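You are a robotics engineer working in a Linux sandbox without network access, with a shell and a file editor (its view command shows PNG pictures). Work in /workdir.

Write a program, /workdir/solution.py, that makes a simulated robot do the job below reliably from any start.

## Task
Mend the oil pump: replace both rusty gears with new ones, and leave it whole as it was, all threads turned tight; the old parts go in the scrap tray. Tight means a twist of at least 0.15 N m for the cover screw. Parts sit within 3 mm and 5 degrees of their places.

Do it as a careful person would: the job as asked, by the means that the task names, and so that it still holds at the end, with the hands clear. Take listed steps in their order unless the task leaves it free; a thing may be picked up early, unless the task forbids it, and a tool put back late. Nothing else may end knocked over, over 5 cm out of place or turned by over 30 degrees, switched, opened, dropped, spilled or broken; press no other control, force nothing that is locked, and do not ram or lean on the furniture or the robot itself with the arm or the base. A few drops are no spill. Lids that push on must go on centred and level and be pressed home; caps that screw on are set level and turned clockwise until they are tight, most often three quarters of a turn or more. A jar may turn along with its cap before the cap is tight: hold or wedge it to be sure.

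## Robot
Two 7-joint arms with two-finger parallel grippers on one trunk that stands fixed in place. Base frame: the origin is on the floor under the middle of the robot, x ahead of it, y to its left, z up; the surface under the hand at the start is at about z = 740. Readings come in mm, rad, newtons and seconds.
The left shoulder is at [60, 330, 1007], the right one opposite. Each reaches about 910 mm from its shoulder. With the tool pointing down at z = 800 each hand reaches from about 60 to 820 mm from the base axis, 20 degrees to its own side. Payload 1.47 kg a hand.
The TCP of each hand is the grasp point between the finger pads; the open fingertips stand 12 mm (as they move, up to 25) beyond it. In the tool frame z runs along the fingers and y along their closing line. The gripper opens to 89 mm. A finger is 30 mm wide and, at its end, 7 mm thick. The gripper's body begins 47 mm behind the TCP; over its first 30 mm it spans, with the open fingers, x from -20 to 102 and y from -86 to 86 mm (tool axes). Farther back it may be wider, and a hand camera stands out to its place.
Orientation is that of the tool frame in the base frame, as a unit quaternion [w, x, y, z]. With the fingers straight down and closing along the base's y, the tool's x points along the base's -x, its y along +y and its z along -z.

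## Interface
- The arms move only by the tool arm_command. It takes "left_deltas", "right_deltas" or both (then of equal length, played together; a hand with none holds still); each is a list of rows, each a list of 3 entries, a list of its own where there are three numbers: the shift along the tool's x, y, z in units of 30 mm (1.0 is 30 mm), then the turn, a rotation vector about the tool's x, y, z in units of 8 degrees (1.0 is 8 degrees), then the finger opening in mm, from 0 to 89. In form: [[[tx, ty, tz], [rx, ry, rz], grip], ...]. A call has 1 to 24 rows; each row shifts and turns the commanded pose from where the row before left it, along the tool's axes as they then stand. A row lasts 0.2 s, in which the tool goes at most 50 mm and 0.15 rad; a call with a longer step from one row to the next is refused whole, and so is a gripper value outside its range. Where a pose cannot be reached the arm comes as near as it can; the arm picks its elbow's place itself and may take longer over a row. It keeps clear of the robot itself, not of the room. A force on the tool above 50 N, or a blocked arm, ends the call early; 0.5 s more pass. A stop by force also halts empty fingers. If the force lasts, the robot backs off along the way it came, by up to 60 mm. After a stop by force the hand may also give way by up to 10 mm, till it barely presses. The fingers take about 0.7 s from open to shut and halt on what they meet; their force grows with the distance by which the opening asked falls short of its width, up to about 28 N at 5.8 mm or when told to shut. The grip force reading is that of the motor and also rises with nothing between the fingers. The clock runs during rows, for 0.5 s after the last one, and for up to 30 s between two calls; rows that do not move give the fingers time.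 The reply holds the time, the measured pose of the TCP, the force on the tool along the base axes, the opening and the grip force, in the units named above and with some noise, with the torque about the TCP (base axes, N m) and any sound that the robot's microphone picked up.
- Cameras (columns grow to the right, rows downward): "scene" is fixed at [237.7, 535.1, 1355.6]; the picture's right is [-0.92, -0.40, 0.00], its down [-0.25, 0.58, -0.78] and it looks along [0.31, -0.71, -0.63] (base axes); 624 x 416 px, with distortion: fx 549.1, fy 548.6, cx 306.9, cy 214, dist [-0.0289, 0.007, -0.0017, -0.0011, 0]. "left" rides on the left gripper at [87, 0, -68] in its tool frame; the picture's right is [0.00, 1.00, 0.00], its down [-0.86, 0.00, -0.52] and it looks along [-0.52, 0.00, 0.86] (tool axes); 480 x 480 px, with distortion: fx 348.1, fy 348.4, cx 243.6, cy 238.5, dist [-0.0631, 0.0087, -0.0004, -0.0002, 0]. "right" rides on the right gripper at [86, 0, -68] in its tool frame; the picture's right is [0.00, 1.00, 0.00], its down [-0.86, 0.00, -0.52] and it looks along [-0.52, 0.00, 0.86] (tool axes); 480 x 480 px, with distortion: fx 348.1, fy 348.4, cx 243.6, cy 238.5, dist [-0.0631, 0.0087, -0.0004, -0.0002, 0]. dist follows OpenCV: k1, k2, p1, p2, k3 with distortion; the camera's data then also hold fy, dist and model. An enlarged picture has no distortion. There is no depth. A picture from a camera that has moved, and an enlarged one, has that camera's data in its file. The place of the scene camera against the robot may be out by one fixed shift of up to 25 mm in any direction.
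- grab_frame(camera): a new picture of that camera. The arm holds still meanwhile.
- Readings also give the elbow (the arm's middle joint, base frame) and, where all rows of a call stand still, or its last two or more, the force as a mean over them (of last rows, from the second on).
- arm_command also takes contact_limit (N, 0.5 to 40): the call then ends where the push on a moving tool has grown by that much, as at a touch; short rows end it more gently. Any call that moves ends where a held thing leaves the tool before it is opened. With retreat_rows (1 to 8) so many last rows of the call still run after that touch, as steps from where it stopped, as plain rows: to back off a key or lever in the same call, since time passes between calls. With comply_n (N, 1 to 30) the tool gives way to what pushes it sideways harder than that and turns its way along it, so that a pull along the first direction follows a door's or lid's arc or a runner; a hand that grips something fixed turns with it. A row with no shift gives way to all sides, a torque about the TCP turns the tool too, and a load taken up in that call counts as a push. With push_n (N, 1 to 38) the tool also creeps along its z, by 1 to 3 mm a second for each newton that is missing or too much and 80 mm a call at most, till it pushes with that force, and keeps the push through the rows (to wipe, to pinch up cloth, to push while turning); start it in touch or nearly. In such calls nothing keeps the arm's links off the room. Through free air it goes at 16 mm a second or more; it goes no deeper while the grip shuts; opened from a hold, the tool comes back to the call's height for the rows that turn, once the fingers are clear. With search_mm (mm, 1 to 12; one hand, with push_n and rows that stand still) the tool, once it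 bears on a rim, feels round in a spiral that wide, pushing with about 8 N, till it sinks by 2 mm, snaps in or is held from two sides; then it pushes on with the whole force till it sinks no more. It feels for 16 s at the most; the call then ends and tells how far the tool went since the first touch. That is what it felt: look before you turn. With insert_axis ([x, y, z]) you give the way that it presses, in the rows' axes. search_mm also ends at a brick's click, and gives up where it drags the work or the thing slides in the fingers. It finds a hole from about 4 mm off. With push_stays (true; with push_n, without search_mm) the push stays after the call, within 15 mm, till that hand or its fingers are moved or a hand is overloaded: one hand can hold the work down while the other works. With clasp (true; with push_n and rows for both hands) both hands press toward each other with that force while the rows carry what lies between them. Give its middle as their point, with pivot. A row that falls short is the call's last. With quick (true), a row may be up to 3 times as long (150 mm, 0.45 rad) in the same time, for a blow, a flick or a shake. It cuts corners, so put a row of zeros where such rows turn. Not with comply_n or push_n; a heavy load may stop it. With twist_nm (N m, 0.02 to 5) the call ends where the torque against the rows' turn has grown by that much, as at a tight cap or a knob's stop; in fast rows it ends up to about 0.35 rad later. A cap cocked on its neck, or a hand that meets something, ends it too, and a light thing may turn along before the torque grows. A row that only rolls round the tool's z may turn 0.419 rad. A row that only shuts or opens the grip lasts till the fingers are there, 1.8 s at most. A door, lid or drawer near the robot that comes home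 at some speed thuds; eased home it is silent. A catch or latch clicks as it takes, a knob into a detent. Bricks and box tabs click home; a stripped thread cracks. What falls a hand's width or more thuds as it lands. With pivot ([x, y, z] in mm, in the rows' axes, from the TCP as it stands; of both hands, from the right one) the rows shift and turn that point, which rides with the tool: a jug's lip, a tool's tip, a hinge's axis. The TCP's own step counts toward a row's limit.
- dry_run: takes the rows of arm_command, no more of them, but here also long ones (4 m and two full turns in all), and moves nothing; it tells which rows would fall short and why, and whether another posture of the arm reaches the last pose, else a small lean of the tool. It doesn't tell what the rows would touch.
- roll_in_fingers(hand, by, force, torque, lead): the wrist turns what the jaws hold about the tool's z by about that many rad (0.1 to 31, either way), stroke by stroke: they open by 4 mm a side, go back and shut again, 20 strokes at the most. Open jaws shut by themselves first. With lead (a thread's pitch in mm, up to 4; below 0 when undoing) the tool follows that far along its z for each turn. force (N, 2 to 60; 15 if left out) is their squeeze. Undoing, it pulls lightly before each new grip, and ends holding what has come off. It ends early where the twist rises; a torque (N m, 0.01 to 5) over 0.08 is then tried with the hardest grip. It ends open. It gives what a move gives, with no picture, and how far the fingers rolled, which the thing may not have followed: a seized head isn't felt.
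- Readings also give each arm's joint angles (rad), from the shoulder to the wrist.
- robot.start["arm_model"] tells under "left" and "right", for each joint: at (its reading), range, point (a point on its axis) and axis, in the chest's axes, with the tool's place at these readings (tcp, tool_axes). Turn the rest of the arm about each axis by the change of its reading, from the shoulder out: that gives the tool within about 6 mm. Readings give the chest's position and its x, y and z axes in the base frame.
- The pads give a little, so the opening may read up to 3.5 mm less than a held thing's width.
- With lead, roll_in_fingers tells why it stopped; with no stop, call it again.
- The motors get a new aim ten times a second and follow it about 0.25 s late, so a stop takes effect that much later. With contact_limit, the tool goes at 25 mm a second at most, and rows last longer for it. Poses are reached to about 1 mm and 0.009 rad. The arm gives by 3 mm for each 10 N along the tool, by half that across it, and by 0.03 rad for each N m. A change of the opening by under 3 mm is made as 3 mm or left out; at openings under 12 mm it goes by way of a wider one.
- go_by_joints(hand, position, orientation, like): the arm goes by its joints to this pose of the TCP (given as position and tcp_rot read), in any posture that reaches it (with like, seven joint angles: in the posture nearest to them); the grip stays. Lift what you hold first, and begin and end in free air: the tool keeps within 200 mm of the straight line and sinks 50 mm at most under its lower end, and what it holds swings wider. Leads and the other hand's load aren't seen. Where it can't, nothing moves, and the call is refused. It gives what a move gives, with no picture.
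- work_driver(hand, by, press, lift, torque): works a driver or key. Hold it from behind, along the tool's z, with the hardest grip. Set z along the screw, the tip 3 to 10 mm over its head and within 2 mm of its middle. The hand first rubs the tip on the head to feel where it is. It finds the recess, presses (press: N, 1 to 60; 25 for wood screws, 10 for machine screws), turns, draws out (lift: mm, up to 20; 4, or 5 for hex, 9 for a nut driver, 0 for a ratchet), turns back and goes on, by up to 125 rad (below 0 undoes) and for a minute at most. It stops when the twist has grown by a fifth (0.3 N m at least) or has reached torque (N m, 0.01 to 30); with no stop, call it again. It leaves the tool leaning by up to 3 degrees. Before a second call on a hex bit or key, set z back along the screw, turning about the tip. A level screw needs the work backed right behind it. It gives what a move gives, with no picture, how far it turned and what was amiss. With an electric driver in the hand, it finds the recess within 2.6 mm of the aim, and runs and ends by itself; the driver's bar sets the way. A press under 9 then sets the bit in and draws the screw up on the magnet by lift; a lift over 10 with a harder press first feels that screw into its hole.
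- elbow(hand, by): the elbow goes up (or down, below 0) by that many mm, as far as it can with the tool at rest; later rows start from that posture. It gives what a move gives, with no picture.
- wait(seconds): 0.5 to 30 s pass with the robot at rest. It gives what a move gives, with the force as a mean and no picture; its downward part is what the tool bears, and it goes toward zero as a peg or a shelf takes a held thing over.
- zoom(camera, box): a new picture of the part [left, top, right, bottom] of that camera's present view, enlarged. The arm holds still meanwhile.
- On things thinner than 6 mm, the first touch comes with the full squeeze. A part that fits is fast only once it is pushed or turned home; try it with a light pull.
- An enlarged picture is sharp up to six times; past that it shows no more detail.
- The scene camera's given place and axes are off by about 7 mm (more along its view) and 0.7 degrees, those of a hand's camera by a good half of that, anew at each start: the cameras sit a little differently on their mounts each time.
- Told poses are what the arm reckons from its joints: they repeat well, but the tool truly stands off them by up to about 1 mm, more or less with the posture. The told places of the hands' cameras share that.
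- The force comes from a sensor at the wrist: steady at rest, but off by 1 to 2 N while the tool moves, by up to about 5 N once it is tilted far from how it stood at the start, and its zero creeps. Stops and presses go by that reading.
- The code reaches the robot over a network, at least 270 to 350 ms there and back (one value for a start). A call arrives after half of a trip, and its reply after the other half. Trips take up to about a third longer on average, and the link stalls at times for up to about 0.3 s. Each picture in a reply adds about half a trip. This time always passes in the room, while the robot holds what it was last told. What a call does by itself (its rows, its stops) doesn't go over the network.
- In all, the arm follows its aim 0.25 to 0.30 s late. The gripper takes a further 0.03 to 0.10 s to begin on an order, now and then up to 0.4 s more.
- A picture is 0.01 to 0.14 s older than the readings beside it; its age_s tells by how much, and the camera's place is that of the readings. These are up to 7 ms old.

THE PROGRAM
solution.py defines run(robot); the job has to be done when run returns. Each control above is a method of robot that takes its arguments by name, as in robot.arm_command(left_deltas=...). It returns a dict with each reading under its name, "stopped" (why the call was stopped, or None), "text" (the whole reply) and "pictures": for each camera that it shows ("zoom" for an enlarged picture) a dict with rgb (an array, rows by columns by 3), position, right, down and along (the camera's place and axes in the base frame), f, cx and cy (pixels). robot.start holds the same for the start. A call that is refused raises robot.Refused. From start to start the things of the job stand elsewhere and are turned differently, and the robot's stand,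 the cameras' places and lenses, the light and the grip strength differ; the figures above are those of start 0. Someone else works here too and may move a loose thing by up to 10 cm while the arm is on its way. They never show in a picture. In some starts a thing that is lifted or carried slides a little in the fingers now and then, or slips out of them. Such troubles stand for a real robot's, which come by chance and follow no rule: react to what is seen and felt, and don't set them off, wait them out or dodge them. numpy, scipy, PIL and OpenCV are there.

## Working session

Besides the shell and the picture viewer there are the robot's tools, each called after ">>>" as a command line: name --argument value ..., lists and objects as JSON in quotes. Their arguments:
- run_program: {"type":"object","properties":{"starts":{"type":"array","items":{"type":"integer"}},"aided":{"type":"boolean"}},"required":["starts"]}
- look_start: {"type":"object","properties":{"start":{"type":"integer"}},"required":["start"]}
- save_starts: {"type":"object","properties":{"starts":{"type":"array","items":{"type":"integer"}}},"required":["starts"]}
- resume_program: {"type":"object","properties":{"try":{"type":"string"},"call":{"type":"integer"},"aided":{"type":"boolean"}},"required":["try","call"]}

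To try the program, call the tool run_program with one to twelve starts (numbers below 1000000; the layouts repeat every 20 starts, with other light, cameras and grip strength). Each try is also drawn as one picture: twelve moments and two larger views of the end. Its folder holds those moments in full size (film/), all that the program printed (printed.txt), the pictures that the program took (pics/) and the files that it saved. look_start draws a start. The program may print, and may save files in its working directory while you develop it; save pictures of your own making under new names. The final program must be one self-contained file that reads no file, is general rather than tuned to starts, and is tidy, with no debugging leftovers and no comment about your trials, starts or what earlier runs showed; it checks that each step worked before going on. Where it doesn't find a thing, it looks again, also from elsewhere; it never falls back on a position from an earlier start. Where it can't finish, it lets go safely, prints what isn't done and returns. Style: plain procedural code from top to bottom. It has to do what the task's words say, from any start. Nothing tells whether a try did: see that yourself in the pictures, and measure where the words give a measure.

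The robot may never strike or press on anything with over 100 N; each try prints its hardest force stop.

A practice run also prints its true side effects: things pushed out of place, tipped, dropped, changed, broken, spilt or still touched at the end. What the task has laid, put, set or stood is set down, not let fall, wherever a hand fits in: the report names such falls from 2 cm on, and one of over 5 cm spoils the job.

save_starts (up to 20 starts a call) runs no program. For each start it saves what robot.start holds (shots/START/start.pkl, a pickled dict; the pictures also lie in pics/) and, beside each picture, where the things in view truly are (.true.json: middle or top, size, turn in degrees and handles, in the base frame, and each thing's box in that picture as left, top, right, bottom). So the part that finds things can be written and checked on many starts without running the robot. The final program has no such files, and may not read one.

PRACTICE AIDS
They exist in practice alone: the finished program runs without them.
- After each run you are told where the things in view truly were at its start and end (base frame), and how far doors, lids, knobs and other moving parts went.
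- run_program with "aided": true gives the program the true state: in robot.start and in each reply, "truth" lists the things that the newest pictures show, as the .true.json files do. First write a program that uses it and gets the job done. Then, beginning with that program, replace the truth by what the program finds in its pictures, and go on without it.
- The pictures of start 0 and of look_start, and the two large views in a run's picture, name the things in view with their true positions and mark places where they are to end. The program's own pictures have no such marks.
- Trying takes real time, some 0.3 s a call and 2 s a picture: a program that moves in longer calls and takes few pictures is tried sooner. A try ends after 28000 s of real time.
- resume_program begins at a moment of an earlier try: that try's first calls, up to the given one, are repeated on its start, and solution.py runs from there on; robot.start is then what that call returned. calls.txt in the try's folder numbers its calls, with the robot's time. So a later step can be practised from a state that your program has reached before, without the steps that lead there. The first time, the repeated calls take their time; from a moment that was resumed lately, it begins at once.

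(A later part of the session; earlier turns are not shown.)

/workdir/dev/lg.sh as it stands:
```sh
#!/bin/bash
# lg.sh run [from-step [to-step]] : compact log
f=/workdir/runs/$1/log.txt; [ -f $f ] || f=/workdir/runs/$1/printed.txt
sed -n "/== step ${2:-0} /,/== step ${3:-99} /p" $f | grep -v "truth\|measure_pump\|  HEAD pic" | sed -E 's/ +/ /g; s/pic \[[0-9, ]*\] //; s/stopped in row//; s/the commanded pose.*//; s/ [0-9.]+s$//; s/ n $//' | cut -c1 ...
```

```bash
cd /workdir && python3 dev/sm.py 039 | head -80 && wc -l src/*.py
```

```text
## 039_start102 ['The pump is mended.'] 1150.3 #498 END real 2416
  s8 low measure_loose key KEY 0.11; s8 Setback: the key is no longer where it was.; s8 low measure_loose key block KEY_BLOCK 0.14; s9 hold KEY 0.84 [0.0, -0.1, 5.0, 0.4, 0.6, -0.1]; s10 hold KEY 0.88 [-0.0, 0.0, 3.2, -0.0, 0.1, -0.0]; s13  521.7 #226 STOP stopped in row 1 (right hand): the held thing left the tool; the commanded pose is now the measured one; s13 Setback: the plate has left the fingers.; s15 low measure_loose tray TRAY 0.16; s15 Setback: the tray is no longer where it was.; s16 hold GEAR 0.28 [0.2, -0.4, -0.5, 0.1, -1.8, 1.8]; s20  808.6 #368 STOP stopped in row 1 (right hand): the held thing left the tool; the commanded pose is now the measured one; s20 Setback: the cover has left the fingers.; s20  809.4 #369 STOP stopped in row 1 (right hand): the held thing left the tool; the commanded pose is now the measured one; s22 hold KEY 0.82 [0.2, -0.0, 4.8, -0.0, 0.6, -0.0]; s24 low measure_loose key block KEY_BLOCK 0.15; s24 Setback: the key block is no longer where it was.
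  bites 37 missed 3; takes 12; snug ['True T 0.38', 'True T 0.40'] rises ['0.1', '0.9', '8.2', '-0.3', '0.4', '7.1', '7.4', '0.7', '0.0', '8.1', '1.2']
## 039_start104 ['The pump is mended.'] 1531.5 #750 END real 3070
  s8 low measure_loose key KEY 0.08; s8 Setback: the key is no longer where it was.; s8 low measure_loose key block KEY_BLOCK 0.12; s9 hold KEY 0.61 [0.1, 0.1, -0.4, -0.4, 4.0, 0.4]; s9 press key x29; s9 Setback: the key does not go in.; s9 press key x29; s9 Setback: the key does not go in.; s9 press key x29; s9 Setback: the key does not go in.; s9 press key x29; s9 Setback: the key does not go in.; s9 press key x29; s9 Setback: the key does not go in.; s9 press key x29; s9 Setback: the key does not go in.; s9 press key x29; s9 Setback: the key does not go in.; s9 press key x29; s9 Setback: the key does not go in.; s9 press key x24; s10 press key x4; s11 press key x4; s15 low measure_loose tray TRAY 0.07; s15 Setback: the tray is no longer where it was.; s16 hold GEAR 0.37 [-0.6, 0.2, 1.4, -0.3, 0.3, -4.1]; s20 low measure_loose cover COVER 0.19; s20 Setback: the cover is no longer where it was.; s24 low measure_loose key block KEY_BLOCK 0.11; s24 Setback: the key block is no longer where it was.
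  bites 36 missed 0; takes 13; snug ['True T 0.37', 'True T 0.41'] rises ['0.1', '0.1', '8.2', '-0.2', '8.1', '7.3', '0.1', '7.8', '0.2']
## 039_start107 ['The pump is mended.'] 1199.3 #517 END real 2409
  s7 hold GEAR 0.84 [7.2, -0.1, 9.8, -1.4, 1.1, -0.5]; s8 low measure_loose key KEY 0.11; s8 Setback: the key is no longer where it was.; s8 low measure_loose key block KEY_BLOCK 0.10; s10 hold KEY 0.82 [0.0, -0.0, -2.3, -0.0, -0.4, 0.0]; s15 low measure_loose tray TRAY 0.05; s15 Setback: the tray is no longer where it was.; s15 low measure_loose tray TRAY 0.45; s16 hold GEAR 0.37 [-1.0, -0.0, 0.9, -0.3, 0.2, -1.5]; s19  683.2 #305 STOP stopped in row 4 (right hand): the held thing left the tool; the commanded pose is now the measured one; s19 Setback: the plate has left the fingers.; s20 low measure_loose cover COVER 0.08; s20 Setback: the cover is no longer where it was.; s22 hold KEY 0.77 [0.0, 0.0, 5.3, 0.1, -0.3, 0.2]; s22 hold KEY 0.80 [0.0, 0.0, 4.3, 0.0, -0.3, -0.1]; s22 hold KEY 0.84 [0.2, -0.0, 7.0, 0.2, -0.5, 0.0]; s22 hold KEY 0.87 [0.0, -0.0, 4.3, -0.2, 1.2, -0.0]; s24 low measure_loose key block KEY_BLOCK 0.23; s24 Setback: the key block is no longer where it was.; s24 press key x4
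  bites 36 missed 3; takes 14; snug ['True T 0.35', 'True T 0.39'] rises ['0.2', '6.8', '7.2', '-0.1', '7.5', '7.7', '5.9', '5.1', '0.3', '7.6', '-0.1']
## 039_start94 ['The pump is mended.'] 1223.3 #500 END real 2631
  s8 low measure_loose key KEY 0.14; s8 Setback: the key is no longer where it was.; s8 low measure_loose key block KEY_BLOCK 0.20; s8 Setback: the key is not to be seen.; s8 Setback: the key is not to be seen.; s15 low measure_loose tray TRAY 0.07; s15 Setback: the tray is no longer where it was.; s20 low measure_loose cover COVER 0.06; s20 Setback: the cover is no longer where it was.; s24 low measure_loose key block KEY_BLOCK 0.09; s24 Setback: the key block is no longer where it was.
  bites 36 missed 0; takes 11; snug ['True T 0.38', 'True T 0.36'] rises ['0.1', '7.0', '-0.2', '6.7', '8.0', '0.5', '7.9', '0.4']
## 039_start95 ['The pump is mended.'] 1380.8 #637 END real 2574
  s7 low measure_loose new gear 2 GEAR 0.04; s7 Setback: the new gear 2 is no longer where it was.; s8 low measure_loose key KEY 0.08; s8 Setback: the key is no longer where it was.; s8 low measure_loose key block KEY_BLOCK 0.12; s10 press key x4; s15 low measure_loose tray TRAY 0.04; s15 Setback: the tray is no longer where it was.; s20 low measure_loose cover COVER 0.08; s20 Setback: the cover is no longer where it was.; s24 low measure_loose key block KEY_BLOCK 0.11; s24 Setback: the key block is no longer where it was.
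  bites 37 missed 1; takes 15; snug ['True T 0.38', 'True T 0.40'] rises ['0.0', '7.1', '0.0', '6.3', '7.4', '6.7', '-0.9', '6.6', '-0.5']
## 039_start96 ['The pump is mended.'] 1278.2 #508 END real 2960
  s8 low measure_loose key KEY 0.22; s8 Setback: the key is no longer where it was.; s8 low measure_loose key block KEY_BLOCK 0.28; s8 Setback: the key is not to be seen.; s8 Setback: the key is not to be seen.; s8 Setback: the key is not to be seen.; s8 Setback: the key is not to be seen.; s8 Setback: the key is not to be seen.; s10 hold KEY 0.83 [0.0, 0.0, 5.6, -0.1, 0.6, -0.0]; s11 hold KEY 0.71 [0.2, 0.0, 6.4, 0.1, 0.6, 0.0]; s15 low measure_loose tray TRAY 0.06; s15 Setback: the tray is no longer where it was.; s16 hold GEAR 0.31 [-0.6, -0.0, 1.4, -0.0, -1.5, 0.3]; s20 low measure_loose cover COVER 0.10; s20 Setback: the cover is no longer where it was.; s24 low measure_loose key block KEY_BLOCK 0.28; s24 Setback: the key block is no longer where it was.
  bites 36 missed 2; takes 10; snug ['True T 0.35', 'True T 0.33'] rises ['0.1', '7.0', '-0.0', '0.6', '8.2', '7.3', '-0.3', '-0.3', '8.2', '0.5']
## 039_start98 [] 1561.8 #746 END real 3180
  s8 low measure_loose key KEY 0.18; s8 Setback: the key is no longer where it was.; s8 low measure_loose key block KEY_BLOCK 0.24; s9 hold KEY 0.85 [-0.0, -0.3, 3.2, 0.2, 0.5, 0.1]; s10 hold KEY 0.88 [-0.0, -0.0, 3.5, -0.0, 0.2, -0.0]; s16 hold GEAR 0.41 [-5.0, -0.3, 5.0, 0.2, -4.8, -2.6]; s20 low measure_loose cover COVER 0.20; s20 Setback: the cover is no longer where it was.; s22 hold KEY 0.87 [0.3, -0.2, 9.7, -0.2, 0.1, 0.4]; s22 hold KEY 0.89 [-0.0, -0.0, 5.4, 0.1, 0.2, 0.0]; s23 hold KEY 0.87 [0.0, -0.1, 4.2, 0.4, 0.1, -0.0]; s24 low measure_loose key block KEY_BLOCK 0.15; s24 Setback: the key block is no longer where it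 was.; s24 low measure_loose key block KEY_BLOCK 0.50; s24 press key x29; s24 Setback: the key does not go in.; s24 low measure_loose key block KEY_BLOCK 0.48; s24 press key x29; s24 Setback: the key does not go in.; s24 low measure_loose key block KEY_BLOCK 0.48; s24 press key x29; s24 Setback: the key does not go in.; s24 low measure_loose key block KEY_BLOCK 0.51; s24 press key x29; s24 Setback: the key does not go in.; s24 low measure_loose key block KEY_BLOCK 0.49; s24 press key x29; s24 Setback: the key does not go in.; s24 low measure_loose key block KEY_BLOCK 0.48; s24 press key x29; s24 Setback: the key does not go in.; s24 low measure_loose key block KEY_BLOCK 0.50; s24 press key x29; s24 Setback: the key does not go in.; s24 low measure_loose key block KEY_BLOCK 0.49; s24 press key x29; s24 Setback: the key does not go in.
  bites 37 missed 3; takes 15; snug ['True T 0.37', 'True T 0.36'] rises ['-0.2', '7.3', '-0.3', '1.2', '7.8', '7.0', '3.5', '-0.6', '6.5', '5.7', '-1.0']
## 039_start99 ['The pump is mended.'] 1101.5 #486 END real 2260
  s8 low measure_loose key KEY 0.16; s8 Setback: the key is no longer where it was.; s8 low measure_loose key block KEY_BLOCK 0.22; s9 hold KEY 0.83 [-0.1, 0.0, 4.2, -0.0, -0.4, -0.0]; s10 hold KEY 0.81 [-0.4, 0.0, 1.2, 0.1, 2.8, 0.1]; s10 press key x29; s10 Setback: the key does not go in.; s10 press key x10; s15 low measure_loose tray TRAY 0.06; s15 Setback: the tray is no longer where it was.; s16 hold GEAR 0.33 [-1.5, -0.3, 1.6, 0.0, 0.6, 1.7]; s20 low measure_loose cover COVER 0.14; s20 Setback: the cover is no longer where it was.; s22 hold KEY 0.79 [0.4, -0.0, 5.0, 0.2, 0.3, 0.1]; s23 hold KEY 0.89 [0.2, -0.1, 6.2, 0.3, -0.3, 0.1]; s24 low measure_loose key block KEY_BLOCK 0.17; s24 Setback: the key block is no longer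 where it was.
  bites 36 missed 4; takes 11; snug ['True T 0.38', 'True T 0.35'] rises ['0.2', '3.9', '7.6', '-0.2', '7.5', '7.4', '7.5', '7.2', '2.3', '-0.2', '8.4', '1.3', '1.2']
  166 src/a_geometry.py
  155 src/b_seeing.py
   81 src/c_models.py
  130 src/d_finding.py
  277 src/e_motion.py
  522 src/f_handling.py
  388 src/g_job.py
 1719 total
```

```bash
cd /workdir && W=200 bash dev/lg.sh 039_start98 24 | head -120
```

```text
1096.0 #471 == step 24 stow_key () real 2221
1096.0 #471 FAKE ['key block'] 97
1108.2 #476 measure_hold KEY share 0.90 [416.2, -366.3, 795.9] yaw -78.8 tilt 0.0 n [-0.05, -0.04, 0.1, 0.01, 0.01, 0.08]
1108.2 #476 measure_loose key block KEY_BLOCK share 0.15 [410.7, -366.9, 740.4] yaw -84.8 tilt 0.0 n
1108.2 #476 measure_loose key block False
Setback: the key block is no longer where it was.
1135.5 #493 measure_hold KEY share 0.89 [364.4, -271.8, 795.7] yaw -78.9 tilt 0.3 n [-0.05, 0.01, 0.02, -0.0, 0.01, 0.04]
1135.5 #493 measure_loose key block KEY_BLOCK share 0.50 [364.4, -271.0, 739.5] yaw -79.0 tilt 0.0 n
1186.1 #522 press_home key calls 29 off [-0.4 -1.1 63.9] tip [-0.4 -1.1 63.9] lean 0.1 F [ 0.7 -0.2 -0.6]
Setback: the key does not go in.
1189.1 #525 measure_hold KEY share 0.88 [365.1, -270.8, 796.2] yaw -79.0 tilt 0.2 n [-0.0, 0.01, -0.06, -0.12, -0.0, -0.02]
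1189.1 #525 measure_loose key block KEY_BLOCK share 0.48 [364.7, -270.9, 739.4] yaw -79.1 tilt 0.0 n
1240.4 #554 press_home key calls 29 off [-0.1 -0.9 64.1] tip [-0.2 -0.6 64.1] lean 0.1 F [ 0.5 -0.2 -0.7]
Setback: the key does not go in.
1243.2 #557 measure_hold KEY share 0.88 [365.0, -271.1, 795.9] yaw -78.9 tilt 0.1 n [-0.02, -0.01, -0.02, 0.02, -0.03, -0.01]
1243.2 #557 measure_loose key block KEY_BLOCK share 0.48 [364.9, -270.9, 739.4] yaw -79.1 tilt 0.0 n
1293.7 #586 press_home key calls 29 off [ 0.1 -1.3 64.6] tip [ 0.1 -1.1 64.6] lean 0.1 F [ 0.6 -0.3 -0.3]
Setback: the key does not go in.
1296.7 #589 measure_hold KEY share 0.89 [364.0, -270.9, 795.5] yaw -78.9 tilt 0.4 n [0.02, 0.0, -0.06, -0.01, 0.02, 0.02]
1296.7 #589 measure_loose key block KEY_BLOCK share 0.51 [364.6, -271.1, 739.7] yaw -78.9 tilt 0.0 n
1347.2 #618 press_home key calls 29 off [ 0.4 -2. 63.7] tip [ 0.4 -2. 63.7] lean 0.1 F [ 0.6 -0.1 -0.3]
Setback: the key does not go in.
1350.2 #621 measure_hold KEY share 0.89 [365.1, -270.7, 796.3] yaw -79.0 tilt 0.1 n [-0.03, 0.0, 0.02, 0.01, -0.01, -0.0]
1350.2 #621 measure_loose key block KEY_BLOCK share 0.49 [365.1, -271.2, 739.4] yaw -79.1 tilt 0.0 n
1401.2 #650 press_home key calls 29 off [ 0.3 -1.8 64.7] tip [ 0.5 -1.9 64.7] lean 0.1 F [ 0.9 -0.2 -0.1]
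Setback: the key does not go in.
1404.1 #653 measure_hold KEY share 0.89 [365.0, -271.0, 795.1] yaw -79.1 tilt 0.2 n [-0.02, 0.0, -0.02, 0.0, 0.01, 0.0]
1404.1 #653 measure_loose key block KEY_BLOCK share 0.48 [365.1, -270.5, 739.4] yaw -79.1 tilt 0.0 n
1454.7 #682 press_home key calls 29 off [ 0.3 -0.9 64.7] tip [ 0.3 -0.9 64.7] lean 0.1 F [ 0.6 -0.2 -0.4]
Setback: the key does not go in.
1457.7 #685 measure_hold KEY share 0.88 [364.5, -270.8, 795.2] yaw -79.1 tilt 0.0 n [0.01, 0.01, -0.04, 0.02, -0.01, -0.0]
1457.7 #685 measure_loose key block KEY_BLOCK share 0.50 [365.0, -270.6, 739.5] yaw -79.3 tilt 0.0 n
1508.4 #714 press_home key calls 29 off [-0. -1. 64.2] tip [-0.2 -1.1 64.2] lean 0.1 F [ 0.5 -0.2 -0.3]
Setback: the key does not go in.
1511.3 #717 measure_hold KEY share 0.88 [365.1, -270.5, 795.3] yaw -78.7 tilt 0.3 n [-0.01, -0.02, -0.01, -0.02, 0.01, 0.01]
1511.3 #717 measure_loose key block KEY_BLOCK share 0.49 [365.3, -270.4, 739.3] yaw -79.5 tilt 0.0 n
1561.8 #746 press_home key calls 29 off [ 0. -1.3 64.3] tip [ 0.4 -1.8 64.3] lean 0.1 F [ 0.3 -0.2 -0.5]
Setback: the key does not go in.
HALT
1561.8 #746 END real 3180
```

```bash
cd /workdir && cat src/a_geometry.py src/b_seeing.py src/c_models.py
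```

```text
import functools
import itertools

import cv2
import numpy as np
from scipy import ndimage
from scipy.optimize import least_squares
from scipy.spatial import ConvexHull
from scipy.spatial.transform import Rotation

TABLE = 740.0
UP = np.array([0.0, 0.0, 1.0])


# ---------------------------------------------------------------- geometry

def turn(axis, degrees):
    """Rotation matrix about 'x', 'y' or 'z'."""
    return Rotation.from_euler(axis, degrees, degrees=True).as_matrix()


def spin(vector):
    """Rotation matrix of a rotation vector in degrees."""
    return Rotation.from_rotvec(vector, degrees=True).as_matrix()


def spin_of(matrix):
    return Rotation.from_matrix(matrix).as_rotvec(degrees=True)


def wrap(angle, period=360.0):
    return (angle + period / 2) % period - period / 2


def heading(vector):
    return np.degrees(np.arctan2(vector[1], vector[0]))


def length(vector):
    return float(np.linalg.norm(vector))


def at_height(point, z):
    return np.array([point[0], point[1], z], float)


def flat_pose(x, y, z, yaw):
    """A pose is a pair of position and rotation matrix."""
    return np.array([x, y, z], float), turn('z', yaw)


def placed(pose, points):
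    return np.asarray(points, float) @ pose[1].T + pose[0]


def local(pose, points):
    return (np.asarray(points, float) - pose[0]) @ pose[1]


def compose(a, b):
    return placed(a, b[0]), a[1] @ b[1]


def relative(a, b):
    return local(a, b[0]), a[1].T @ b[1]


def inverse(pose):
    return -pose[0] @ pose[1], pose[1].T


def raised(pose, height):
    return pose[0] + UP * height, pose[1]


def tilt_of(pose):
    return np.degrees(np.arccos(np.clip(pose[1][2, 2], -1, 1)))


def yaw_of(pose):
    return heading(pose[1][:, 0])


# ---------------------------------------------------------------- shapes

def circle(radius, x=0.0, y=0.0, corners=24):
    angles = np.arange(corners) * 2 * np.pi / corners
    return np.c_[x + radius * np.cos(angles), y + radius * np.sin(angles)]


def mirrored(*quarter):
    return np.array([(x * i, y * j) for x, y in quarter for i in (1, -1) for j in (1, -1)], float)


def box(xs, ys, zs):
    return np.array([(x, y, z) for x in xs for y in ys for z in zs], float)


def prism(outline, low, high):
    return np.vstack([np.c_[outline, np.full(len(outline), z)] for z in (low, high)])


def lathe(*rings, x=0.0):
    """A round solid from its (radius, height) rings."""
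    return np.vstack([np.c_[circle(radius, x), np.full(24, z)] for radius, z in rings])


def bore(radius, x, z):
    """A flat lens that stands for the rim of a hole."""
    return np.vstack([lathe((radius, z + 0.05), x=x), [x, 0, z + 0.6], [x, 0, z - 0.6]])


def shape(solids, spacing, above=-np.inf):
    """Convex solids, with their face planes and with sample points along their edges."""
    planes, samples = [], []
    for corners in solids:
        hull = ConvexHull(corners)
        planes.append(np.unique(hull.equations.round(5), axis=0))
        for face, others in enumerate(hull.neighbors):
            for k, other in enumerate(others):
                first, second = hull.equations[face, :3], hull.equations[other, :3]
                if other < face or first @ second > 0.9999:
                    continue
                a, b = corners[np.delete(hull.simplices[face], k)]
                count = int(np.ceil(length(b - a) / spacing))
                points = [a + (b - a) * (i + 0.5) / count for i in range(count)]
                samples += [[point, (b - a) / count, first, second] for point in points if point[2] > above]
    points, steps, first, second = np.array(samples).transpose(1, 0, 2)
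    return dict(solids=solids, planes=planes, points=points, steps=steps, first=first, second=second)


def corners_of(body, pose):
    return placed(pose, np.vstack(body['solids']))


def distances(body, pose, points):
    """From each point to the body; too small rather than too large, and below zero inside."""
    points = local(pose, points)
    return np.min([(points @ planes[:, :3].T + planes[:, 3]).max(1) for planes in body['planes']], axis=0)


def gap(one, other):
    """The distance between two pairs of body and pose."""
    return min(distances(*a, placed(b[1], b[0]['points'])).min() for a, b in ((one, other), (other, one)))


def in_sight(body, points, eye, margin=-0.02):
    """Which of the points the body, grown by the margin, leaves open to the eye; all in the body's frame."""
    clear = np.ones(len(points), bool)
    for planes in body['planes']:
        near, far = points @ planes[:, :3].T + planes[:, 3] - margin, planes[:, :3] @ eye + planes[:, 3]
        crossing = near / np.where(near == far, 1e-9, near - far)
        enters = np.where(far < near, crossing, 0).max(1).clip(0)
        leaves = np.where(far >= near, crossing, 1).min(1)
        clear &= enters >= leaves
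    return clear


def seen_edges(body, pose, eye):
    """Indices of the edge samples that show from the eye, as outline or as a sharp crease."""
    eye = local(pose, eye)
    rays = eye - body['points']
    first, second = (body['first'] * rays).sum(1) > 0, (body['second'] * rays).sum(1) > 0
    sharp = (body['first'] * body['second']).sum(1) < 0.75
    index = np.flatnonzero((first != second) | (first & second & sharp))
    return index[in_sight(body, body['points'][index], eye)]


# ---------------------------------------------------------------- pictures and edge fitting

EDGE_CONTRAST = 0.035


def corrected(picture, correction):
    """The picture with its camera shifted (mm) and turned (degrees) in the camera's own axes."""
    return dict(picture, camera=compose(picture['camera'], (correction[:3], spin(correction[3:]))))


def to_pixels(picture, points):
    inside = local(picture['camera'], points)
    x, y = np.moveaxis(inside[..., :2] / np.maximum(inside[..., 2:], 1), -1, 0).clip(-1.5, 1.5)
    k1, k2, p1, p2 = picture['dist'][:4]
    square = x * x + y * y
    radial = 1 + k1 * square + k2 * square ** 2
    return np.stack([x * radial + 2 * p1 * x * y + p2 * (square + 2 * x * x),
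                     y * radial + 2 * p2 * x * y + p1 * (square + 2 * y * y)], -1) * picture['focal'] + picture['centre']


def sample(image, pixels, border=cv2.BORDER_CONSTANT):
    return cv2.remap(image, pixels.astype(np.float32), None, cv2.INTER_LINEAR, borderMode=border)


def ground(centre, half, step):
    """A level square of points about the centre, indexed by x and y."""
    offsets = np.arange(-round(half / step), round(half / step) + 1) * step
    return np.stack(np.meshgrid(offsets, offsets, [0.0], indexing='ij'), -1)[:, :, 0] + centre


def edge_field(picture, grid, step):
    """Edge directions of the picture laid on a level grid, as doubled angles of length 0 to 1."""
    pixels = to_pixels(picture, grid)
    coarseness = length(pixels[len(grid) // 2 + 1, len(grid) // 2] - pixels[len(grid) // 2, len(grid) // 2])
    image = sample(cv2.GaussianBlur(picture['image'], (0, 0), max(0.5, 0.45 * coarseness)), pixels, cv2.BORDER_REPLICATE)
    along, across = np.gradient(image, axis=(0, 1))
    field = np.dstack([(along ** 2 - across ** 2).sum(2), (2 * along * across).sum(2)]) / 3
    field /= np.linalg.norm(field, axis=2, keepdims=True) + EDGE_CONTRAST ** 2
    field *= sample(picture['open'], pixels)[..., None]
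    return cv2.GaussianBlur(field.astype(np.float32), (0, 0), 0.7)


def search(body, poses, pictures, reach, step, rises=(0,)):
    """Slides each pose level by up to reach, at each rise; gives (match, pose) at the best place of each, best first."""
    middle = placed(poses[0], (body['points'].max(0) + body['points'].min(0)) / 2)
    size = int(0.62 * length(np.ptp(body['points'], axis=0)) / step) + 2
    span = int(reach / step)
    grid = ground(middle, (size + span) * step, step)
    fields = [[edge_field(picture, grid + rise * UP, step) for rise in rises] for picture in pictures]
    results = []
    for pose in poses:
        total, weight = 0, 0
        for picture, layers in zip(pictures, fields):
            eye = picture['camera'][0]
            index = seen_edges(body, pose, eye)
            ends = [placed(pose, body['points'][index] + side * body['steps'][index]) - eye for side in (-0.5, 0.5)]
            a, b = [(eye + end * (middle[2] - eye[2]) / end[:, 2:] - middle)[:, :2] / step for end in ends]
            dx, dy = (b - a).T
            sizes = np.hypot(dx, dy) + 1e-6
            cells = np.round((a + b) / 2).astype(int).clip(-size, size) + size
            pattern = np.zeros((2 * size + 1, 2 * size + 1, 2), np.float32)
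            np.add.at(pattern, tuple(cells.T), np.c_[dy * dy - dx * dx, -2 * dx * dy] / sizes[:, None])
            total = total + np.array([cv2.matchTemplate(field, pattern, cv2.TM_CCORR) for field in layers])
            weight += sizes.sum()
        layer, i, j = np.unravel_index(total.argmax(), total.shape)
        results.append((total.max() / weight, (pose[0] + [(i - span) * step, (j - span) * step, rises[layer]], pose[1])))
    return sorted(results, key=lambda result: -result[0])


def trace_edges(body, pose, picture, reach):
    """Looks across each visible edge, up to reach mm to both sides, for its place in the picture."""
    index = seen_edges(body, pose, picture['camera'][0])
    points = body['points'][index]
    pixels = to_pixels(picture, placed(pose, points))
    along = to_pixels(picture, placed(pose, points + body['steps'][index])) - pixels
    sizes = np.linalg.norm(along, axis=1) + 1e-6
    normals = along[:, ::-1] * [1, -1] / sizes[:, None]
    scale = picture['focal'][0] / length(placed(pose, points.mean(0)) - picture['camera'][0])
    width = max(reach * scale, 1.5)
    offsets = np.arange(-np.ceil(width) - 2, np.ceil(width) + 2.1, 0.5)
    lines = pixels[:, None] + offsets[:, None] * normals[:, None]
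    colours = sum(sample(picture['image'], lines + side * along[:, None], cv2.BORDER_REPLICATE) for side in (-0.33, 0, 0.33)) / 3
    contrast = np.sqrt((ndimage.gaussian_filter1d(colours, 1.6, axis=1, order=1, mode='nearest') ** 2).mean(2)) * 4
    peaks = contrast[:, 1:-1] * (contrast[:, 1:-1] >= contrast[:, :-2]) * (contrast[:, 1:-1] > contrast[:, 2:])
    best = (np.sqrt(peaks) * np.exp(-(offsets[1:-1] / width) ** 2)).argmax(1) + 1
    before, top, after = (contrast[np.arange(len(best)), best + i] for i in (-1, 0, 1))
    shifts = offsets[best] + 0.5 * ((after - before) / (2 * (2 * top - before - after) + 1e-9)).clip(-0.5, 0.5)
    shown = sample(picture['open'], pixels[:, None])[:, 0] * sizes / scale
    strength = top ** 2 / (top ** 2 + EDGE_CONTRAST ** 2) * (abs(shifts) < width)
    for screen, place in picture.get('screens', ()):
        clear = in_sight(screen, local(place, placed(pose, points)), local(place, picture['camera'][0]), 1)
        shown, strength = shown * np.where(clear, 1, 0.3), strength * clear
    return dict(points=points, pixels=pixels + shifts[:, None] * normals, normals=normals / scale,
                weights=shown * strength, shown=shown, misses=shifts / scale, grain=max(0.25, 0.6 / scale))


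def fit(body, arrange, spreads, reaches, numbers=None):
    """Finds the numbers for which arrange(numbers), a pose and its pictures, puts the body's edges on those seen.

    Gives the numbers and the share of the edges that were met."""
    spreads = np.array(spreads, float)
    numbers = np.zeros(len(spreads)) if numbers is None else numbers
    for reach in reaches:
        pose, pictures = arrange(numbers)
        traces = [trace_edges(body, pose, picture, reach) for picture in pictures]

        def misses(trial):
            pose, pictures = arrange(trial)
            parts = [0.5 * trial / spreads]
            for picture, trace in zip(pictures, traces):
                miss = ((to_pixels(picture, placed(pose, trace['points'])) - trace['pixels']) * trace['normals']).sum(1)
                soft = max(trace['grain'], 0.35 * reach)
                parts.append(np.sign(miss) * soft * np.sqrt(trace['weights'] * np.log1p((miss / soft) ** 2)))
            return np.concatenate(parts)

        numbers = least_squares(misses, numbers, x_scale=spreads, max_nfev=6).x
    pose, pictures = arrange(numbers)
    traces = [trace_edges(body, pose, picture, reaches[-1]) for picture in pictures]
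    met = sum(trace['weights'] @ np.exp(-0.5 * (trace['misses'] / trace['grain'] / 1.5) ** 2) for trace in traces)
    return numbers, met / (sum(trace['shown'].sum() for trace in traces) + 1)


def nudged(pose, numbers):
    """The pose shifted by x, y and turned about z, and with six numbers also raised and leaned."""
    x, y, yaw, z, lean_x, lean_y = np.r_[numbers, 0, 0, 0, 0][:6]
    return pose[0] + [x, y, z], spin([lean_x, lean_y, yaw]) @ pose[1]


def settle(body, pose, pictures, reaches, spreads=(5, 5, 8)):
    numbers, share = fit(body, lambda numbers: (nudged(pose, numbers), pictures), spreads, reaches)
    return share, nudged(pose, numbers)


def camera_error(body, pose, pictures):
    """From views of one fixed body with the hand rolled differently: (share, camera correction, body's pose)."""
    def arrange(numbers):
        return nudged(pose, numbers[:3]), [corrected(picture, numbers[3:]) for picture in pictures]

    spreads = np.array([5, 5, 3, 5, 5, 8, 0.5, 0.5, 0.5])
    corners = body['points'][::15]
    targets = []
    for picture in pictures:
        rough = search(body, [nudged(pose, [0, 0, yaw]) for yaw in (0, -3, 3)], [picture], 30, 1.5)[0][1]
        targets.append(to_pixels(picture, placed(settle(body, rough, [picture], [5, 3, 2, 1], (5, 5, 3, 8, 1, 1))[1], corners)))

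    def misses(numbers):
        pose, views = arrange(numbers)
        pixels = [to_pixels(view, placed(pose, corners)) for view in views]
        return np.r_[0.2 * (np.array(pixels) - targets).ravel(), numbers / spreads]

    numbers = least_squares(misses, np.zeros(9), x_scale=spreads, loss='soft_l1', f_scale=0.5).x
    numbers, share = fit(body, arrange, spreads, [2.5, 1.5, 1, 0.7], numbers)
    return share, numbers[3:], arrange(numbers)[0]


# ---------------------------------------------------------------- the things of the job (mm)

SCREW_SPAN, SEAT_SPAN, PITCH = 44.5, 15.0, 1.25
HOUSING_TOP, PLATE_TOP, COVER_TOP = 56.0, 62.0, 78.0
HEAD_TOP, SOCKET_DEPTH, THREAD_LENGTH = 86.6, 5.6, 7.5
GEAR_SEAT, KEY_DEPTH = 48.0, 5.5
OUTLINE = mirrored((26, 26.8), (33, 25), (53.5, 7), (55.1, 0))
BASE = [prism(mirrored((80, 55)), 0, 10), prism(circle(10, 0, 34.5), -39.5, 39.5)[:, [0, 2, 1]]]
BASE += [prism(circle(4.9, x, y, 6), 10, 16.5) for x, y in mirrored((69, 44))]
SIDES = (-1, 1)


def boss(z):
    return np.vstack([prism(mirrored((23.6, 6.2), (21, 9.2)), z, z + 11.5), prism(mirrored((21, 6.4)), z, z + 15)])


PUMP_COVERED = shape(BASE + [prism(OUTLINE, 10, COVER_TOP), prism(mirrored((21, 6.4)), COVER_TOP, 93)], 3)
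PUMP_SHUT = shape(PUMP_COVERED['solids'] + [prism(circle(6.4, side * SCREW_SPAN), COVER_TOP, 86) for side in SIDES], 3)
PUMP_PLATED = shape(BASE + [prism(OUTLINE, 10, PLATE_TOP)] + [bore(5.2, side * SCREW_SPAN, PLATE_TOP) for side in SIDES]
                    + [lathe((6, PLATE_TOP), (6, 71), (5, 72), x=side * SEAT_SPAN) for side in SIDES], 3)
PUMP_OPEN = shape(BASE + [prism(OUTLINE, 10, HOUSING_TOP)] + [bore(radius, side * x, HOUSING_TOP) for side in SIDES
                                                              for radius, x in ((4.2, SCREW_SPAN), (19.6, SEAT_SPAN))], 3)
PLATE = shape([prism(OUTLINE, 0, 6)] + [bore(radius, side * x, 6) for side in SIDES
                                        for radius, x in ((5.2, SCREW_SPAN), (7, SEAT_SPAN))], 3)
COVER = shape([prism(OUTLINE, 0, 16), boss(16)], 3)
HEAD = shape([lathe((6.58, -8), (6.58, -0.45), (6.15, 0)), bore(3.75, 0, 0)], 1.5)

TOOTH = np.vstack([prism(np.array([(r, side * half) for r, half in rim for side in SIDES]), low, high) for rim, low, high in (
    (((10.5, 1.2), (14.5, 1.3), (17.9, 0.45)), -12.2, 7), (((10.5, 1.1), (14.5, 1.15), (17.35, 0.25)), -13.5, 8.5))])
GEAR_SOLIDS = [TOOTH @ turn('z', 36 * k).T for k in range(10)]
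GEAR_SOLIDS += [lathe((11, -13.5), (11, 8.5)), lathe((5, -24.5), (6, -23.5), (6, 23.5), (5, 24.5))]
GEAR, GEAR_SEATED = shape(GEAR_SOLIDS, 2.5), shape(GEAR_SOLIDS, 2, above=7.5)
TEETH = shape([prism(circle(18.3, corners=12), -13.5, 8.5)], 4)

KEY_HANDLE = np.vstack([prism(mirrored((9, 3), (4, 8)), -27, 27), prism(mirrored((3.9, 2.9)), -32, 32)])
KEY_SHAFT = np.vstack([prism(circle(3.43, corners=6), 1.2, 70), prism(circle(2.2, corners=6), 0, 70)])
KEY = shape([KEY_HANDLE[:, ::-1] + [0, 0, 75.4], KEY_SHAFT, lathe((4.3, 52.4), (8.2, 67.4))], 2)
KEY_BLOCK = shape([prism(mirrored((30, 30)), 0, 39.5)], 3)
KEY_IN_BLOCK = shape(KEY_BLOCK['solids'] + [solid + KEY_DEPTH * UP for solid in KEY['solids']], 3)
GEAR_BLOCK = shape([prism(mirrored((55, 50)), 0, 30)], 4)
TRAY = shape([box((-60, 60), (-55, 55), (0, 4))] + [box((side * 56, side * 60), (-55, 55), (0, 30)) for side in SIDES]
             + [box((-60, 60), (side * 51, side * 55), (0, 30)) for side in SIDES], 4)
LEAFLET = shape([(sheet - [0, 0, 66]) @ turn('y', 30).T + [0, 0, 57] for sheet in (
    box((0, 1), (-85, 335), (0, 141)), box((-0.1, 0), (-68.5, 68.5), (19, 113)), box((-0.1, 0), (76, 229), (8, 141)))], 6)


SEATS = {'plate': flat_pose(0, 0, HOUSING_TOP, 0), 'cover': flat_pose(0, 0, PLATE_TOP, 0)}
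RESTS = {'gear': (0, 44, 90, 125, 180), 'key': (90,), 'plate': (0,), 'cover': (0,)}
BODIES = {'cover': COVER, 'plate': PLATE, 'gear': GEAR, 'key': KEY, 'key block': KEY_BLOCK, 'tray': TRAY}
BULKS = {kind: shape(solids, 10) for kind, solids in {
    'pump': BASE + [prism(OUTLINE, 10, HOUSING_TOP)],
    'cover': COVER['solids'] + [prism(circle(6.5, side * SCREW_SPAN, corners=8), -16, 33) for side in SIDES],
    'plate': PLATE['solids'][:1],
    'gear': TEETH['solids'] + [prism(circle(6.2, corners=8), -24.5, 24.5)],
    'key': KEY['solids'][:2], 'key block': KEY_BLOCK['solids'], 'gear block': GEAR_BLOCK['solids'], 'tray': TRAY['solids'],
    'leaflet': [np.array([(x, y, z) for x, z in ((-35, 0), (118, 266), (162, 0)) for y in (-87, 337)], float)]}.items()}


def fingertip(opening):
    """How far the fingers reach beyond the TCP."""
    return np.interp(opening, (0, 25, 40, 55, 70, 89), (24.8, 25.4, 24.2, 22.2, 18.7, 12.4))


def hand_solids(opening):
    """The gripper in its tool frame: fingertips, fingers and knuckles, then body, camera and wrist."""
    tip = fingertip(opening)
    solids = []
    for side in SIDES:
        inner = side * opening / 2
        solids += [box((-15, 15), (inner, inner + side * 7), (tip - 8, tip)),
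                   box((-15, 15), (inner, inner + side * 14), (tip - 40, tip - 8)),
                   box((-19, 19), (inner + side * 3, inner + side * 40), (-47, tip - 38))]
    return solids + [box((-22, 104), (-45, 45), (-100, -47)), box((-22, 40), (-86, 86), (-100, -47)),
                     box((-78, 60), (-55, 55), (-200, -110)), prism(circle(75, corners=8), -310, -205)]


@functools.cache
def hand_bulk(opening):
    return shape(hand_solids(opening), 12)
```

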